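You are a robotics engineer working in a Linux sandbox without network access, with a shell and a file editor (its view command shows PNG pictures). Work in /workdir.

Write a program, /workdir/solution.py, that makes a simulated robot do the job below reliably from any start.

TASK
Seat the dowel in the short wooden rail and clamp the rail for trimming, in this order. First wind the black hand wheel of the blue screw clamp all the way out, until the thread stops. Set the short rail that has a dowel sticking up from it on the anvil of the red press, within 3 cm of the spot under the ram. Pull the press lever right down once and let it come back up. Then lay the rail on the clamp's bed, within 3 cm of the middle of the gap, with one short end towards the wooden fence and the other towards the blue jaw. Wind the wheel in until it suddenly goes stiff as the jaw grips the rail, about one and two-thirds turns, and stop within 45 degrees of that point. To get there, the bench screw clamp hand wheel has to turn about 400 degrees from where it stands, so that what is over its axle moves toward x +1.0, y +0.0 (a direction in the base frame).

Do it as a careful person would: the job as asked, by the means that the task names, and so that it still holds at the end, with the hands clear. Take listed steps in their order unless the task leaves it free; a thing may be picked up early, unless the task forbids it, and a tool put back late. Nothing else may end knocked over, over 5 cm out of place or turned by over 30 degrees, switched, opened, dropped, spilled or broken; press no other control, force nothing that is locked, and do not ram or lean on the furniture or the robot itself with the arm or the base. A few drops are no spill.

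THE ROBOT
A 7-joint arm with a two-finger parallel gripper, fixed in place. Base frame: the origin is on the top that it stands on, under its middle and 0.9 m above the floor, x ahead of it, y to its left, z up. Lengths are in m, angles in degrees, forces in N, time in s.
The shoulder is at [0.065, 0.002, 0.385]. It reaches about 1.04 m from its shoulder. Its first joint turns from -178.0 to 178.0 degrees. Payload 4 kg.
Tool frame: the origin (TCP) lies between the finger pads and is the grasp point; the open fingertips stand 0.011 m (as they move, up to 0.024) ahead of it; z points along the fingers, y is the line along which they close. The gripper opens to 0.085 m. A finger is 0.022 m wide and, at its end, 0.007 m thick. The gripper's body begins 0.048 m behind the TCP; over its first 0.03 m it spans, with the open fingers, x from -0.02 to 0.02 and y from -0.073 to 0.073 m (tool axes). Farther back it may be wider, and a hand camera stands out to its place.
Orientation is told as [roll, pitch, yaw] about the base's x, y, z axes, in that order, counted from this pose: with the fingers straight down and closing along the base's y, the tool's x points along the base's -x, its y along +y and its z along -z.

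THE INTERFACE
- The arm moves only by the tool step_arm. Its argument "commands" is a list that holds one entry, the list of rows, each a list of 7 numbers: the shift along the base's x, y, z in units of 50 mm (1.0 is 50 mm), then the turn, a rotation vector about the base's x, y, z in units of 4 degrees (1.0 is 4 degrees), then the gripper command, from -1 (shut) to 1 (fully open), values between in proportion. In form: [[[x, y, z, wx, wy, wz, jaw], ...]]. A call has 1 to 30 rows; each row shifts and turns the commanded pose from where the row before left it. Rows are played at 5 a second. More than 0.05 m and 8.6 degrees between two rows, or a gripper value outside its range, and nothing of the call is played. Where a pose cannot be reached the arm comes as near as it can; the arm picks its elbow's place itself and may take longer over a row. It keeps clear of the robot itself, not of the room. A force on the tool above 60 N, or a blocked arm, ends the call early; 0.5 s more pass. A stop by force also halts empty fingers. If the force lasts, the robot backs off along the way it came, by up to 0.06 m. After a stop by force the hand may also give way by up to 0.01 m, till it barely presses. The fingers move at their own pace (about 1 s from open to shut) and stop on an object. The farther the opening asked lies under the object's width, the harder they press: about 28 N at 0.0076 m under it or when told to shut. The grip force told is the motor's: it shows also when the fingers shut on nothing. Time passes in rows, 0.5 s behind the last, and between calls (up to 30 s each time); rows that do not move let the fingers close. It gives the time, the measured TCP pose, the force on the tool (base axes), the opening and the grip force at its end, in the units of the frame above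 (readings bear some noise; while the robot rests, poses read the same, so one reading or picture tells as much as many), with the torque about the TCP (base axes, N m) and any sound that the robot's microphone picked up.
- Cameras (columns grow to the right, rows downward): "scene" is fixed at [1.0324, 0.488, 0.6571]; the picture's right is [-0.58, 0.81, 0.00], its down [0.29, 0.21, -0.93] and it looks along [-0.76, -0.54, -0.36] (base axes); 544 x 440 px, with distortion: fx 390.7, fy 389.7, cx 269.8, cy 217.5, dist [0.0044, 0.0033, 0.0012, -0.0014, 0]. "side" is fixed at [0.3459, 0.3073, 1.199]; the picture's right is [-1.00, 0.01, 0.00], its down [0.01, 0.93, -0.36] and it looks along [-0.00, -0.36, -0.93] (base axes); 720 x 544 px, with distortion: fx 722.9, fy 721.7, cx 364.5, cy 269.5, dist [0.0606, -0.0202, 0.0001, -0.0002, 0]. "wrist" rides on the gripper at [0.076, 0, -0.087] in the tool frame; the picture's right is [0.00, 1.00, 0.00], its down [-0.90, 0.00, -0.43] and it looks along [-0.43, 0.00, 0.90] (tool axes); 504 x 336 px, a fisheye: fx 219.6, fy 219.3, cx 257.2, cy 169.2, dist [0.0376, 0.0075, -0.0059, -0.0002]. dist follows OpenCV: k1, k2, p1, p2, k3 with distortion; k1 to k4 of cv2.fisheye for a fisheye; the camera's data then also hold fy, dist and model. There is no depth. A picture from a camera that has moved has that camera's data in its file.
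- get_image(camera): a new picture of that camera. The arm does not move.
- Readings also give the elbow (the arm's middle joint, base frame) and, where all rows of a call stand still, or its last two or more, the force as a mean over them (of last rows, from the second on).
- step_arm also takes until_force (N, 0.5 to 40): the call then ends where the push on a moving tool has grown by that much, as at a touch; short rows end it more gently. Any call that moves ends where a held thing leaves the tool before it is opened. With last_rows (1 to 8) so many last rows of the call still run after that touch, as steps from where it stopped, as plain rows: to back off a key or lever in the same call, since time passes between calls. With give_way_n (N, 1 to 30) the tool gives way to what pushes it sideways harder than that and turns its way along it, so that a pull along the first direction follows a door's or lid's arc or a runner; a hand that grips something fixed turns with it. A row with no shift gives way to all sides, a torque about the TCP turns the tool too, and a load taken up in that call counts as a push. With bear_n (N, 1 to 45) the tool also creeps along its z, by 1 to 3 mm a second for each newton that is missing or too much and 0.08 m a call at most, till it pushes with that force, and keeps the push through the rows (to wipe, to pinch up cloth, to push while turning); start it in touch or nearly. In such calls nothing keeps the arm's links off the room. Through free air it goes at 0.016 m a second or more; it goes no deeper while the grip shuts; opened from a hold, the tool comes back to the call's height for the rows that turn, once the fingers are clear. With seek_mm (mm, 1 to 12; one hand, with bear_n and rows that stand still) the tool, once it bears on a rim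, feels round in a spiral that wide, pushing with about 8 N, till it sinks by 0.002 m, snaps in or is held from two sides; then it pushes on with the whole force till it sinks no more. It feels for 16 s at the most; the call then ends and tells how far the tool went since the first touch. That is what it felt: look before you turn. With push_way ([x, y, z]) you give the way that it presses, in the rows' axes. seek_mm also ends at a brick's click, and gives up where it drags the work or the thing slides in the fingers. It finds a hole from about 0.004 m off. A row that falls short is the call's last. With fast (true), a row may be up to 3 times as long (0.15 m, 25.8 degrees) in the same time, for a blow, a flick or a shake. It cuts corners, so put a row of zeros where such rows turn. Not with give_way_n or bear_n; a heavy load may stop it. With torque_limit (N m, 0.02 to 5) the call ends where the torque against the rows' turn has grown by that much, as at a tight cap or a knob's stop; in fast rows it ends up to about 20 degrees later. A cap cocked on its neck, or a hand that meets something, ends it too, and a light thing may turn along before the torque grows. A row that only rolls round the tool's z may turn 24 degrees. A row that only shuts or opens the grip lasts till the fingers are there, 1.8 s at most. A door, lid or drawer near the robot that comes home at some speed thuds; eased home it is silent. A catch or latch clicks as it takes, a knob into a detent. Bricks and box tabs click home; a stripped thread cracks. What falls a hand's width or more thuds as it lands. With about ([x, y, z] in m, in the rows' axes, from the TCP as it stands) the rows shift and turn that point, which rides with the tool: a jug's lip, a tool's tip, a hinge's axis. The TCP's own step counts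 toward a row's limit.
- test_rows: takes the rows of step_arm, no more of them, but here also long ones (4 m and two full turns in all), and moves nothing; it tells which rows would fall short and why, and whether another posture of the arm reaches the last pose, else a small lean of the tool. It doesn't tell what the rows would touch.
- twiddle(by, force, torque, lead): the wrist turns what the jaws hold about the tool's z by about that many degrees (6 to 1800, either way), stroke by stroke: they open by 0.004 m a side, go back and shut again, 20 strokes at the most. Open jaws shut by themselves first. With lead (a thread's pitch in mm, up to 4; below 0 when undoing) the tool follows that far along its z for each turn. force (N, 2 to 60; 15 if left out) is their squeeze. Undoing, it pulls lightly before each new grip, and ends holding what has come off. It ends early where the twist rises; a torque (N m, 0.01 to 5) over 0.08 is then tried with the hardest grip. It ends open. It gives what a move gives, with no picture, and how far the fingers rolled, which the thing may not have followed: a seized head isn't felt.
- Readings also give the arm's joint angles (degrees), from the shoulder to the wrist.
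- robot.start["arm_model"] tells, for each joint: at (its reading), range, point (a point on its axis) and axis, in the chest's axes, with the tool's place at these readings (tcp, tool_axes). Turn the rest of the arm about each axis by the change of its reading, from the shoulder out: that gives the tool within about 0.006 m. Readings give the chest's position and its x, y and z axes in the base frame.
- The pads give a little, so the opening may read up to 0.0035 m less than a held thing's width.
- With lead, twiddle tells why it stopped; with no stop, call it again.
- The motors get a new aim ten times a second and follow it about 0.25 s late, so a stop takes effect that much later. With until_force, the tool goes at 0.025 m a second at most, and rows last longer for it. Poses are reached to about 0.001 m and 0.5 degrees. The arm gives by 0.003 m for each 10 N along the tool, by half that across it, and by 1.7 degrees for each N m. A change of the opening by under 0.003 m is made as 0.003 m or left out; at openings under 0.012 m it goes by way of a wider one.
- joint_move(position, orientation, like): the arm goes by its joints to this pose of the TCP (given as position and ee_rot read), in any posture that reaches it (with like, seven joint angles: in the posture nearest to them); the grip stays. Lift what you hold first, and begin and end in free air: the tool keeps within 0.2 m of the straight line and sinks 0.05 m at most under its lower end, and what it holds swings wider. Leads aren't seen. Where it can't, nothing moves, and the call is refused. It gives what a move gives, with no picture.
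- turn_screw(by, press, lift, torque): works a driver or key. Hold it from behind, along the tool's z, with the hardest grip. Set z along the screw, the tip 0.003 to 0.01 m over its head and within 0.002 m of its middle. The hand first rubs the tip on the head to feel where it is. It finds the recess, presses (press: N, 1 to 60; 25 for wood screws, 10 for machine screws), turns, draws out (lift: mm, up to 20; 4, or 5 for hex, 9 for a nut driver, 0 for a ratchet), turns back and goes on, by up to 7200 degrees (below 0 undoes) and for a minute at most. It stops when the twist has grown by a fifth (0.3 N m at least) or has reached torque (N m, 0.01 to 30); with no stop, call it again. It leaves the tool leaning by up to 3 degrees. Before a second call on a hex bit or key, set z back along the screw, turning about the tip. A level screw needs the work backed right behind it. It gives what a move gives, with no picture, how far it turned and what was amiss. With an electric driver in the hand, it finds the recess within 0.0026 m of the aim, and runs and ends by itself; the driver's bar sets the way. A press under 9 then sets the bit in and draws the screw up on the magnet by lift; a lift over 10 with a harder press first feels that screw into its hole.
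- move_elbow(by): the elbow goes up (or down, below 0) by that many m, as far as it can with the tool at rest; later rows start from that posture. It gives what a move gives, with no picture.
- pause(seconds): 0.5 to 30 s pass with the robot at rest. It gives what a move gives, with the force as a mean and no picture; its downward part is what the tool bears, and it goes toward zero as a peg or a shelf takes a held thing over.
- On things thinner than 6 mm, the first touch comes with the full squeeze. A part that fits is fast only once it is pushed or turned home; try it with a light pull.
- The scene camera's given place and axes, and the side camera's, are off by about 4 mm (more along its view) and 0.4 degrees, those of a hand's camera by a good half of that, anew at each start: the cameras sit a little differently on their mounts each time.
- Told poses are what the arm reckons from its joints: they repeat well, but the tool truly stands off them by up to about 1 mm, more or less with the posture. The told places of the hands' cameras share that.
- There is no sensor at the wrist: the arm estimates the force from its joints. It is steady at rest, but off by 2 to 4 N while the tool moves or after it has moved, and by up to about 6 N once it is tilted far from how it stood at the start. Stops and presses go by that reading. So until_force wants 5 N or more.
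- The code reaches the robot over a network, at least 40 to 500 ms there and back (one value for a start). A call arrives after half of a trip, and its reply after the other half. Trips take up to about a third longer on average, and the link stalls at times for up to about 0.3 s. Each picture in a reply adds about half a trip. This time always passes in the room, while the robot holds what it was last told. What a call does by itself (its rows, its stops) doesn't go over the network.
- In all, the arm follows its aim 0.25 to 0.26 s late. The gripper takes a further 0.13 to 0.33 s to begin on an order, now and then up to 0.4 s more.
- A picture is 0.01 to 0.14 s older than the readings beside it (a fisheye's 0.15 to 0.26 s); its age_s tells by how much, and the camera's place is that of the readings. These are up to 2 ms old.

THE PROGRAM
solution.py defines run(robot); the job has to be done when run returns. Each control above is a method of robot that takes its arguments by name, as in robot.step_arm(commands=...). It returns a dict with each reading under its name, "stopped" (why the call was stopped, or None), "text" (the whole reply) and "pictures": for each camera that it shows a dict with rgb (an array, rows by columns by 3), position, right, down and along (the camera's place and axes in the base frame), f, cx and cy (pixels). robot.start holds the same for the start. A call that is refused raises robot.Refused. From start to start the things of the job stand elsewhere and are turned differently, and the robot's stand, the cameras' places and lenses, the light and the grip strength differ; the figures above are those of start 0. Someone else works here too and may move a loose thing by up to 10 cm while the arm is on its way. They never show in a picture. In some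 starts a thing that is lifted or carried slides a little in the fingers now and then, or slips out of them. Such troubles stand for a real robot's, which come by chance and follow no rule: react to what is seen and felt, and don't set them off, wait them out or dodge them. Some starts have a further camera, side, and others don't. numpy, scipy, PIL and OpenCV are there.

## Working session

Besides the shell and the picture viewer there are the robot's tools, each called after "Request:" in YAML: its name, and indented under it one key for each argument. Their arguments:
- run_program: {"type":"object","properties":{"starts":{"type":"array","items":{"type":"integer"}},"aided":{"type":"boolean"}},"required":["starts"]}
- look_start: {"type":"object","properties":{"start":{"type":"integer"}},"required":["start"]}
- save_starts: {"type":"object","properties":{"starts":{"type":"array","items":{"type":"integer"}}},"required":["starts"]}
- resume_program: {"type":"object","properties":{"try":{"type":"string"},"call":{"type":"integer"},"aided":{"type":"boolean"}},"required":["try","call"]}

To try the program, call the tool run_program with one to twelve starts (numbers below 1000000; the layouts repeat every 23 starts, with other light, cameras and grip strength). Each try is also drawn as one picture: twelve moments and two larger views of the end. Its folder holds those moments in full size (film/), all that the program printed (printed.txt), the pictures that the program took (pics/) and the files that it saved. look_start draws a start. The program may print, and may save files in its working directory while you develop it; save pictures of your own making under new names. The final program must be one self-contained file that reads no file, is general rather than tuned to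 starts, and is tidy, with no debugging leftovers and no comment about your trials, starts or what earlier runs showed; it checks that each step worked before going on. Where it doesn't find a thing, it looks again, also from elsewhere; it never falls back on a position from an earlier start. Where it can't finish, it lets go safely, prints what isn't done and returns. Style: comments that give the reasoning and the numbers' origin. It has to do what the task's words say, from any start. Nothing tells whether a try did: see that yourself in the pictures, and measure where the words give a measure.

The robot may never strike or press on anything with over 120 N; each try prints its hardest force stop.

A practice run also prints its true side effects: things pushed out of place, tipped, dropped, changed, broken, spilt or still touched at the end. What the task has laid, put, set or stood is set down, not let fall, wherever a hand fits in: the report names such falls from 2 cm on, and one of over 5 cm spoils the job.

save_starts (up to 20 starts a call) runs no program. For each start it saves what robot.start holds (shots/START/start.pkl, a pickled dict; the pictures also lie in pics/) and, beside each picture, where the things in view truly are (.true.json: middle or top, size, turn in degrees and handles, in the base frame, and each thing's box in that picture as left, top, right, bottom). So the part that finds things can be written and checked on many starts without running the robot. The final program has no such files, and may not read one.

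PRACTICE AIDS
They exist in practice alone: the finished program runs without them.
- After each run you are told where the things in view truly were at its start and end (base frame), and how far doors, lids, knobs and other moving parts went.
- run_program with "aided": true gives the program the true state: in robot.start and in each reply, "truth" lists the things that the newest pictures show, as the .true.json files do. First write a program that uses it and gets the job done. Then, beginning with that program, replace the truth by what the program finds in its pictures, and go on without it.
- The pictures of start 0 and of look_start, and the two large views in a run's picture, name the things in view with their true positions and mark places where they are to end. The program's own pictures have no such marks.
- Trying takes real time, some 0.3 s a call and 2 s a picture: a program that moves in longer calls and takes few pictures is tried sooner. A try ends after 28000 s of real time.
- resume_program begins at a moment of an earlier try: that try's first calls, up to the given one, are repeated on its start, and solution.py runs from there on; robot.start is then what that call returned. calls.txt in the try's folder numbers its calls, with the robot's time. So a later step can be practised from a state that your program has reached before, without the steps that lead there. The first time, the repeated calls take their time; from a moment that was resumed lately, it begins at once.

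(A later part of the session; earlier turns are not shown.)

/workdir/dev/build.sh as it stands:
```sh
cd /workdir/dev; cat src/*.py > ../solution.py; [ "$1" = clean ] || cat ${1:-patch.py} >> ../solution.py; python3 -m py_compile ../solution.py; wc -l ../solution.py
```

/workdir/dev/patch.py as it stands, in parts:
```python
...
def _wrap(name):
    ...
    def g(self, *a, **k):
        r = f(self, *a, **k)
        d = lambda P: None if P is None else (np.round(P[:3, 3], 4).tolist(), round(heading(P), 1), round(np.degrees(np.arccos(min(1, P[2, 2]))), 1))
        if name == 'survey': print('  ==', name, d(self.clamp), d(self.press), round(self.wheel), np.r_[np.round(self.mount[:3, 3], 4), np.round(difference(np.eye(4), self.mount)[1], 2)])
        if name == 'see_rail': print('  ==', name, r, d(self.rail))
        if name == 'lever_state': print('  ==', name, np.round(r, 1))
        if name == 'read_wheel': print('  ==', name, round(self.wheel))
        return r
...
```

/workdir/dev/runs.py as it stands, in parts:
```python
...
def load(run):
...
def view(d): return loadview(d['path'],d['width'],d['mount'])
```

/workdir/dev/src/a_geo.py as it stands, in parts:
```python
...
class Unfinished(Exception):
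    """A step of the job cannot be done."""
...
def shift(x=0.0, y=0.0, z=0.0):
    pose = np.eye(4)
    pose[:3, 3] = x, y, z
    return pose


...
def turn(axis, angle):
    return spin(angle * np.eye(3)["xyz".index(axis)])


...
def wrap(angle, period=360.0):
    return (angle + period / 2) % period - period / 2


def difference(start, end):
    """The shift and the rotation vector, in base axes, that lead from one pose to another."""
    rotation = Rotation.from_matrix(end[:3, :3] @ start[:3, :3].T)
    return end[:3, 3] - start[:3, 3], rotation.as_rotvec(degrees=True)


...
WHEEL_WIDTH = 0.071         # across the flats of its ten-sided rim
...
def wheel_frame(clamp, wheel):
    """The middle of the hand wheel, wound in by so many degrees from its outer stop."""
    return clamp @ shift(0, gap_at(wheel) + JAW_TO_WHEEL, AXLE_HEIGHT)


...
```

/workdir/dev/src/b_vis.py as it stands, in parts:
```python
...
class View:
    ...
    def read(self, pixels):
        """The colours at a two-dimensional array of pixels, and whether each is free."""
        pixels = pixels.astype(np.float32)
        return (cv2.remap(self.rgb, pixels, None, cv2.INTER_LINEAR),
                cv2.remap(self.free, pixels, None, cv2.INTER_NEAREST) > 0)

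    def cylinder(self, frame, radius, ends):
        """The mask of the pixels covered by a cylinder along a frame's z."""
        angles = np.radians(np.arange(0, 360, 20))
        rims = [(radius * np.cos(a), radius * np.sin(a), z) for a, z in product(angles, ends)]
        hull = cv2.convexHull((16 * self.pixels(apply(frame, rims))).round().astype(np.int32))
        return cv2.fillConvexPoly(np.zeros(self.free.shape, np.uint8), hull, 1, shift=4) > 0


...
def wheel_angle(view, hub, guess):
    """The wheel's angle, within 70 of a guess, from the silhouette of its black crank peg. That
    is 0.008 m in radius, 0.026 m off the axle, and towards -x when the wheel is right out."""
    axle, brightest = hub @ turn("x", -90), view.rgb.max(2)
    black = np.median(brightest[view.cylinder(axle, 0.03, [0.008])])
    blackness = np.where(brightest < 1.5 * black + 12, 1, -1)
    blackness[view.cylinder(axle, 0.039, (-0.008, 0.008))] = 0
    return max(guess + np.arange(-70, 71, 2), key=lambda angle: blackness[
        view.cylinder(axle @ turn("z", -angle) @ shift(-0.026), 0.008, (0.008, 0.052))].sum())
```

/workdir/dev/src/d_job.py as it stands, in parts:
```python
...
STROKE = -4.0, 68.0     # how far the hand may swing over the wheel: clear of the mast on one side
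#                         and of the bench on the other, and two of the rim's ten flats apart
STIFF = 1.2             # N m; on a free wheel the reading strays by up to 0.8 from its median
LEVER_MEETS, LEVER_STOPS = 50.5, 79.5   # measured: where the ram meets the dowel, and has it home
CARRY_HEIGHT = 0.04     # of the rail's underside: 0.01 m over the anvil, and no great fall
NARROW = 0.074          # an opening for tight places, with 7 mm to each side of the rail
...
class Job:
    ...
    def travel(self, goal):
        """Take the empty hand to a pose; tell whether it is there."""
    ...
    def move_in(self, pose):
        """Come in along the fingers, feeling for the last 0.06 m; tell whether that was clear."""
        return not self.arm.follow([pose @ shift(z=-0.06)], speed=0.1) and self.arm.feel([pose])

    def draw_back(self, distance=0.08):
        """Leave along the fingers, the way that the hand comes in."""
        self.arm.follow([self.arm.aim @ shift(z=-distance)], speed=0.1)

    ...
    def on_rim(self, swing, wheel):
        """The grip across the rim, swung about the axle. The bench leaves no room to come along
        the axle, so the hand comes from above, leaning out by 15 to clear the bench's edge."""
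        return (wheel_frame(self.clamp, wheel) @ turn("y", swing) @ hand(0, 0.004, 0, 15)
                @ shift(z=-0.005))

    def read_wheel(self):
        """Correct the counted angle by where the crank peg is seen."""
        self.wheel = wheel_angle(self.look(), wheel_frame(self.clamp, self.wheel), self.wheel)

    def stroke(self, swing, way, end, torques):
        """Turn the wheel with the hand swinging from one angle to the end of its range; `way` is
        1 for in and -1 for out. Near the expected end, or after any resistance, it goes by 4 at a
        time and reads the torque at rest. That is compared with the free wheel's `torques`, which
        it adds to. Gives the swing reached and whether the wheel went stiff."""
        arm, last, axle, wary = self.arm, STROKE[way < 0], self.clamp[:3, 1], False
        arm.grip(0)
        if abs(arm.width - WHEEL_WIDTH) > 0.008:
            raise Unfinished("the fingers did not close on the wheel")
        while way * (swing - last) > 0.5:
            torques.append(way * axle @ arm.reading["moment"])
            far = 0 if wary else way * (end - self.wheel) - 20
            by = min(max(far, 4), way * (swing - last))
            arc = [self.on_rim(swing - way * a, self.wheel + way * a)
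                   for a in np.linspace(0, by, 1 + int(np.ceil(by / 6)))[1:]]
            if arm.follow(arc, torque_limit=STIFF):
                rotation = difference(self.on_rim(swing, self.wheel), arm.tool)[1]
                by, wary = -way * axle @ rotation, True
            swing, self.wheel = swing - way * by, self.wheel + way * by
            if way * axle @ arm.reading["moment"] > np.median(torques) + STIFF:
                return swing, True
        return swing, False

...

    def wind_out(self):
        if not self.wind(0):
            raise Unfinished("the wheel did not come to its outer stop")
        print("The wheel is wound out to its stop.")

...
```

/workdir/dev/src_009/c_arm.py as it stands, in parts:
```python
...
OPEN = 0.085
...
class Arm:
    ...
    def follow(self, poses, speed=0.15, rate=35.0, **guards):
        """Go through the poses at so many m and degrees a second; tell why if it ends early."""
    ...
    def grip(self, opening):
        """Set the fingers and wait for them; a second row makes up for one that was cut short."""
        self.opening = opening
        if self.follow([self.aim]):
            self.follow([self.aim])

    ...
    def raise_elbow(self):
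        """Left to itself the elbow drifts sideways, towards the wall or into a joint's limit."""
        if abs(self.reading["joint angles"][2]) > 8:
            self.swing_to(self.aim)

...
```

```bash
cd /workdir/dev && cat runs.py && cat t8.py && ls ../runs/011_start3 ../runs/011_start3/pics | head -40
```

```text
"""all wrist pictures of a run with the log's context"""
from lib import *
import re,os
def load(run):
    L=open(f'/workdir/runs/{run}/printed.txt').read().replace('np.float64','').split('\n')
    sv=[l for l in L if '== survey' in l][0]
    m=re.search(r'survey (\(.*?\)\)) (\(.*?\)\)) (\d+) \[(.*)\]',sv)
    c,p=eval(m.group(1)),eval(m.group(2)); mt=[float(x) for x in m.group(4).split()]
    mount=shift(*mt[:3])@(spin(mt[3:]) if len(mt)>3 else np.eye(4))
    clamp,press=flat(*c[0][:2],c[1]),flat(*p[0][:2],p[1])
    files=sorted(glob.glob(f'/workdir/runs/{run}/pics/*_wrist.json'))[1:]
    out=[]; k=0; last=''
    for i,l in enumerate(L):
        if ' pic wrist' in l:
            T=dict(eval(l.split('pic wrist')[1])); w=float(re.findall(r'\] ([0-9.]+) [-0-9.]+ \[',last)[-1])
            out.append(dict(path=files[k][:-5],truth=T,ctx=last.split()[2],width=w,next=L[i+1],clamp=clamp,press=press,mount=mount,n=l.split()[0])); k+=1
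        elif re.match(r'\s+#\d+ (step|joint)',l): last=l
    return out
def view(d): return loadview(d['path'],d['width'],d['mount'])
from runs import *
import sys,time
for run in sys.argv[1:]:
  last=None
  for d in load(run):
    if 'see_rail' not in d['next'] or 'arted dowel' not in d['truth']: continue
    v=view(d); fx=clamp_parts(d['clamp'],d['truth'].get(' hand wheel',0))+press_parts(d['press'])
    t=time.time(); r=find_rail_in(v,apply(v.tool,(0,0,.12)),.25,None,.022-d['truth'].get('beech dowel',0),fx)
    c,y=d['truth']['arted dowel'][:2]
    e=None if r is None else 1000*(apply(r,(0,0,.015))-c)
    if r is None or norm(e)>5 or r[2,2]<.999: print(run,d['n'],e,None if r is None else (round(wrap(heading(r)+90-y,180),1),round(np.degrees(np.arccos(min(1,r[2,2]))))),d['truth']['arted dowel'],round(time.time()-t,1))
../runs/011_start3:
calls.txt
film
film.png
pics
printed.txt
solution.py

../runs/011_start3/pics:
000_scene.json
000_scene.png
000_side.json
000_side.png
000_wrist.json
000_wrist.png
005_wrist.json
005_wrist.png
009_wrist.json
009_wrist.png
012_wrist.json
012_wrist.png
018_wrist.json
018_wrist.png
023_wrist.json
023_wrist.png
028_wrist.json
028_wrist.png
108_wrist.json
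108_wrist.png
```

```bash
cd /workdir/dev && bash build.sh clean && cat lib.py && cat > t12.py <<'E'
from runs import *
import sys
def scores(view, hub):
    axle, brightest = hub @ turn("x", -90), view.rgb.max(2)
    black = np.median(brightest[view.cylinder(axle, 0.03, [0.008])])
    blackness = np.where(brightest < 1.5 * black + 12, 1, -1)
    blackness[view.cylinder(axle, 0.039, (-0.008, 0.008))] = 0
    A=np.arange(0,360,2)
    return A,np.array([blackness[view.cylinder(axle @ turn("z", -a) @ shift(-0.026), 0.008, (0.008, 0.052))].sum() for a in A])
for run in sys.argv[1:]:
  for d in load(run):
    if 'read_wheel' not in d['next']: continue
    v=view(d); w=d['truth'][' hand wheel']
    o=[]
    for off in (0,90,-90,200):
        A,s=scores(v,wheel_frame(d['clamp'],w+off)); b=A[s.argmax()]
        o.append((round(wrap(b-w)),int(s.max()),int(s[abs(wrap(A-b))>50].max())))
    print(run,d['n'],w,o)
E
python3 t12.py 010_start8 010_start4 010_start9 010_start10 011_start1 011_start3 009_start0 009_start2
```

```text
1129 ../solution.py
import json, glob, cv2, numpy as np
exec(''.join(open(f).read() for f in sorted(glob.glob('/workdir/dev/src/*.py'))))
np.set_printoptions(precision=4,suppress=True,linewidth=180)
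TOOLCAM=np.eye(4); TOOLCAM[:3]=np.transpose([[0,1,0],[-.9029,0,-.4299],[-.4299,0,.9029],[.076,0,-.087]])
def loadview(path,opening=0.085,mount=np.eye(4)):
    c=json.load(open(path+'.json')); c={k:(np.array(v,float) if isinstance(v,list) else v) for k,v in c.items()}
    c['rgb']=cv2.imread(path+'.png')[:,:,::-1].copy()
    T=np.eye(4); T[:3]=np.transpose([c[k] for k in ("right","down","along","position")])
    v=View(c,T@inv(TOOLCAM),opening,mount); v.raw=c['rgb']; v.tool=T@inv(TOOLCAM); v.name=path; return v
def draw(v,parts=(),others=(),k=2,mask=True,reach=3):
    im=cv2.resize(v.raw[:,:,::-1],None,fx=k,fy=k,interpolation=cv2.INTER_CUBIC).copy()
    if mask:
        cs,_=cv2.findContours(cv2.resize(v.free,None,fx=k,fy=k,interpolation=cv2.INTER_NEAREST).astype(np.uint8),cv2.RETR_LIST,cv2.CHAIN_APPROX_NONE); cv2.drawContours(im,cs,-1,(255,255,0),1)
    parts=list(parts)
    for _,i,m in matches([v],parts,list(others),reach):
        for u,w,o in zip(v.pixels(apply(parts[i].pose,m.points)),m.weights,m.offsets):
            cv2.circle(im,tuple(np.round((u+.5)*k-.5).astype(int).tolist()),1,(0,255,0) if w>.5 and abs(o)<1.5 else (255,0,255),-1)
    cv2.putText(im,'/'.join(v.name.split('/')[-3::2]),(5,18),0,0.55,(0,255,255),1)
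    return im
def sheet(ims,cols,out='/workdir/dev/z.png'):
    ims=list(ims)
    while len(ims)%cols: ims.append(np.zeros_like(ims[0]))
    cv2.imwrite(out,np.vstack([np.hstack(ims[r:r+cols]) for r in range(0,len(ims),cols)]))
010_start8 #22 400.0 [(0, 523, 109), (2, 515, 107), (0, 462, 115), (0, 508, 127)]
010_start8 #58 0.0 [(4, 535, 220), (4, 536, 211), (0, 497, 226), (4, 524, 207)]
010_start8 #191 0.0 [(2, 538, 224), (4, 540, 217), (0, 493, 230), (4, 529, 208)]
010_start8 #239 599.0 [(-1, 223, -236), (-1, 231, -172), (-1, 147, -276), (-1, 220, -97)]
010_start4 #25 400.0 [(0, 450, 99), (0, 464, 92), (0, 398, 107), (0, 457, 99)]
010_start4 #64 0.1 [(2, 487, 209), (4, 505, 202), (2, 432, 220), (4, 504, 204)]
010_start4 #215 0.1 [(4, 478, 202), (6, 509, 200), (4, 430, 211), (6, 499, 196)]
010_start4 #265 602.4 [(0, 173, -230), (-2, 235, -167), (0, 90, -242), (-2, 223, -88)]
010_start9 #27 400.0 [(2, 478, 108), (2, 475, 101), (2, 431, 114), (4, 465, 108)]
010_start9 #67 0.0 [(6, 489, 188), (6, 487, 179), (4, 439, 198), (6, 476, 174)]
010_start9 #164 0.0 [(6, 483, 199), (6, 488, 191), (6, 430, 207), (6, 476, 185)]
010_start9 #215 603.7 [(0, 181, -215), (-2, 183, -149), (0, 100, -256), (-2, 177, -80)]
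010_start10 #22 400.0 [(4, 409, 97), (4, 454, 82), (4, 359, 106), (4, 449, 79)]
010_start10 #59 0.0 [(2, 462, 197), (4, 482, 188), (2, 423, 208), (4, 475, 186)]
010_start10 #200 0.0 [(2, 447, 196), (4, 491, 190), (2, 389, 198), (4, 479, 189)]
010_start10 #251 604.0 [(-2, 104, -285), (-2, 178, -254), (-2, 32, -241), (-2, 180, -181)]
011_start1 #22 400.0 [(2, 426, 92), (2, 449, 83), (2, 374, 99), (2, 437, 84)]
011_start1 #63 -0.0 [(6, 456, 193), (6, 469, 189), (6, 416, 191), (6, 456, 181)]
011_start1 #373 -0.0 [(6, 468, 190), (6, 473, 185), (6, 433, 193), (6, 459, 178)]
011_start1 #424 603.8 [(-6, 113, -280), (-2, 174, -234), (-6, 38, -216), (-4, 166, -165)]
011_start3 #22 400.0 [(2, 508, 114), (4, 550, 107), (2, 446, 111), (4, 540, 104)]
011_start3 #87 0.0 [(4, 519, 211), (6, 547, 199), (2, 462, 223), (4, 537, 198)]
009_start0 #28 400.0 [(-2, 510, 141), (0, 551, 131), (0, 448, 149), (0, 547, 127)]
009_start0 #63 0.0 [(0, 537, 251), (0, 556, 242), (-2, 488, 253), (2, 541, 241)]
009_start0 #217 0.0 [(0, 542, 254), (0, 560, 241), (0, 506, 258), (2, 548, 240)]
009_start0 #268 603.9 [(-2, 173, -225), (0, 224, -203), (0, 81, -203), (-2, 201, -129)]
009_start2 #25 400.0 [(0, 419, 86), (0, 446, 81), (0, 367, 92), (0, 441, 83)]
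009_start2 #63 0.0 [(4, 458, 191), (4, 476, 179), (4, 400, 193), (4, 461, 174)]
009_start2 #205 0.0 [(2, 490, 193), (4, 501, 191), (4, 426, 202), (2, 488, 182)]
009_start2 #256 603.8 [(-2, 142, -288), (-2, 193, -228), (-2, 52, -241), (-2, 176, -157)]
```

```bash
cd /workdir/dev && python3 - <<'E'
import re
p='src/b_vis.py'; s=open(p).read()
s=s.replace('''    """The wheel's angle, within 70 of a guess, from the silhouette of its black crank peg. That
    is 0.008 m in radius, 0.026 m off the axle, and towards -x when the wheel is right out."""''','''    """The wheel's angle, within half a turn of a guess, from the silhouette of its black crank
    peg. That is 0.008 m in radius, 0.026 m off the axle, and towards -x with the wheel right out.
    """''')
s=s.replace("np.arange(-70, 71, 2)","np.arange(-180, 180, 2)")
open(p,'w').write(s)
p='src/d_job.py'; s=open(p).read()
a=s.index("    def stroke(self"); b=s.index("    def wind_out(self)")
s=s[:a]+'''    def stroke(self, swing, way, end, idle):
        """Turn the wheel with the hand swinging from one angle to the end of its range; `way` is
        1 for in and -1 for out. Near the expected end, or after any resistance, it goes by 4 at a
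        time and reads the torque at rest. That is compared with the `idle` torques, read before
        each stroke. Gives the swing reached and whether the wheel went stiff."""
        arm, last, axle, wary = self.arm, STROKE[way < 0], self.clamp[:3, 1], False
        arm.grip(0)
        if abs(arm.width - WHEEL_WIDTH) > 0.008:
            raise Unfinished("the fingers did not close on the wheel")
        idle.append(way * axle @ arm.reading["moment"])
        while way * (swing - last) > 0.5 and way * (self.wheel - end) < OVERRUN:
            far = 0 if wary else way * (end - self.wheel) - 20
            by = min(max(far, 4), way * (swing - last))
            arc = [self.on_rim(swing - way * a, self.wheel + way * a)
                   for a in np.linspace(0, by, 1 + int(np.ceil(by / 6)))[1:]]
            if arm.follow(arc, torque_limit=STIFF):
                rotation = difference(self.on_rim(swing, self.wheel), arm.tool)[1]
                by, wary = -way * axle @ rotation, True
            swing, self.wheel = swing - way * by, self.wheel + way * by
            if way * axle @ arm.reading["moment"] > np.median(idle) + STIFF:
                return swing, True
        return swing, False

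    def swing_open(self, start, end):
        swings = np.linspace(start, end, 2 + int(abs(end - start) / 8))[1:]
        if self.arm.follow([self.on_rim(swing, self.wheel) for swing in swings], rate=42):
            raise Unfinished("the open hand caught at the wheel")

    def wind(self, end):
        """Wind the wheel stroke by stroke until it goes stiff; tell whether that was at `end`."""
        arm, middle, way = self.arm, np.mean(STROKE), 1 if end > 0 else -1
        if not self.travel(self.on_rim(middle, self.wheel) @ shift(z=-0.1)):
            raise Unfinished("the wheel is out of reach")
        self.read_wheel()
        idle = []
        for _ in range(4):
            if not self.move_in(self.on_rim(middle, self.wheel)):
                raise Unfinished("something is in the way at the wheel")
            before, swing, stiff = self.wheel, middle, False
            goal = way * max(way * end, way * before)
            while not stiff and way * (self.wheel - goal) < OVERRUN:
                # Each stroke begins where the pads meet two flats, which come every 36.
                first = STROKE[way > 0] - way * 14
                first += wrap(-self.wheel - first, 36)
                self.swing_open(swing, first)
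                swing, stiff = self.stroke(first, way, goal, idle)
                arm.grip(OPEN)
            self.swing_open(swing, middle)
            self.draw_back(0.1)
            arm.raise_elbow()
            counted = self.wheel
            self.read_wheel()
            # A grip of 22 N slips round a stiff wheel at about 1 N m, too little to be felt for
            # sure, but the wheel then falls behind the count. The peg is read to about 6.
            stiff = stiff or way * (counted - self.wheel) > 18
            # A wheel that seems stiff well before the end is tried once more.
            short = way * (end - self.wheel)
            if stiff and (short < 10 or abs(self.wheel - before) < 10) or short < -45:
                return abs(short) < 45
        return False

'''+s[b:]
s=s.replace('''STIFF = 1.2             # N m; on a free wheel the reading strays by up to 0.8 from its median
''','''STIFF = 1.2             # N m; on a free wheel the reading strays by up to 0.8 from its median
OVERRUN = 30            # how far the hand turns on past the expected end before the peg is read
''')
open(p,'w').write(s)
for p in ('patch.py','drop.py'):
    s=open(p).read()
    s=s.replace("        r = f(self, *a, **k)\n        d = lambda","        w0 = self.wheel; r = f(self, *a, **k)\n        d = lambda").replace("print('  ==', name, round(self.wheel))","print('  ==', name, round(self.wheel), 'counted', round(w0))")
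    open(p,'w').write(s)
E
bash build.sh && grep -n counted patch.py
```

```text
1173 ../solution.py
31:        if name == 'read_wheel': print('  ==', name, round(self.wheel), 'counted', round(w0))
```

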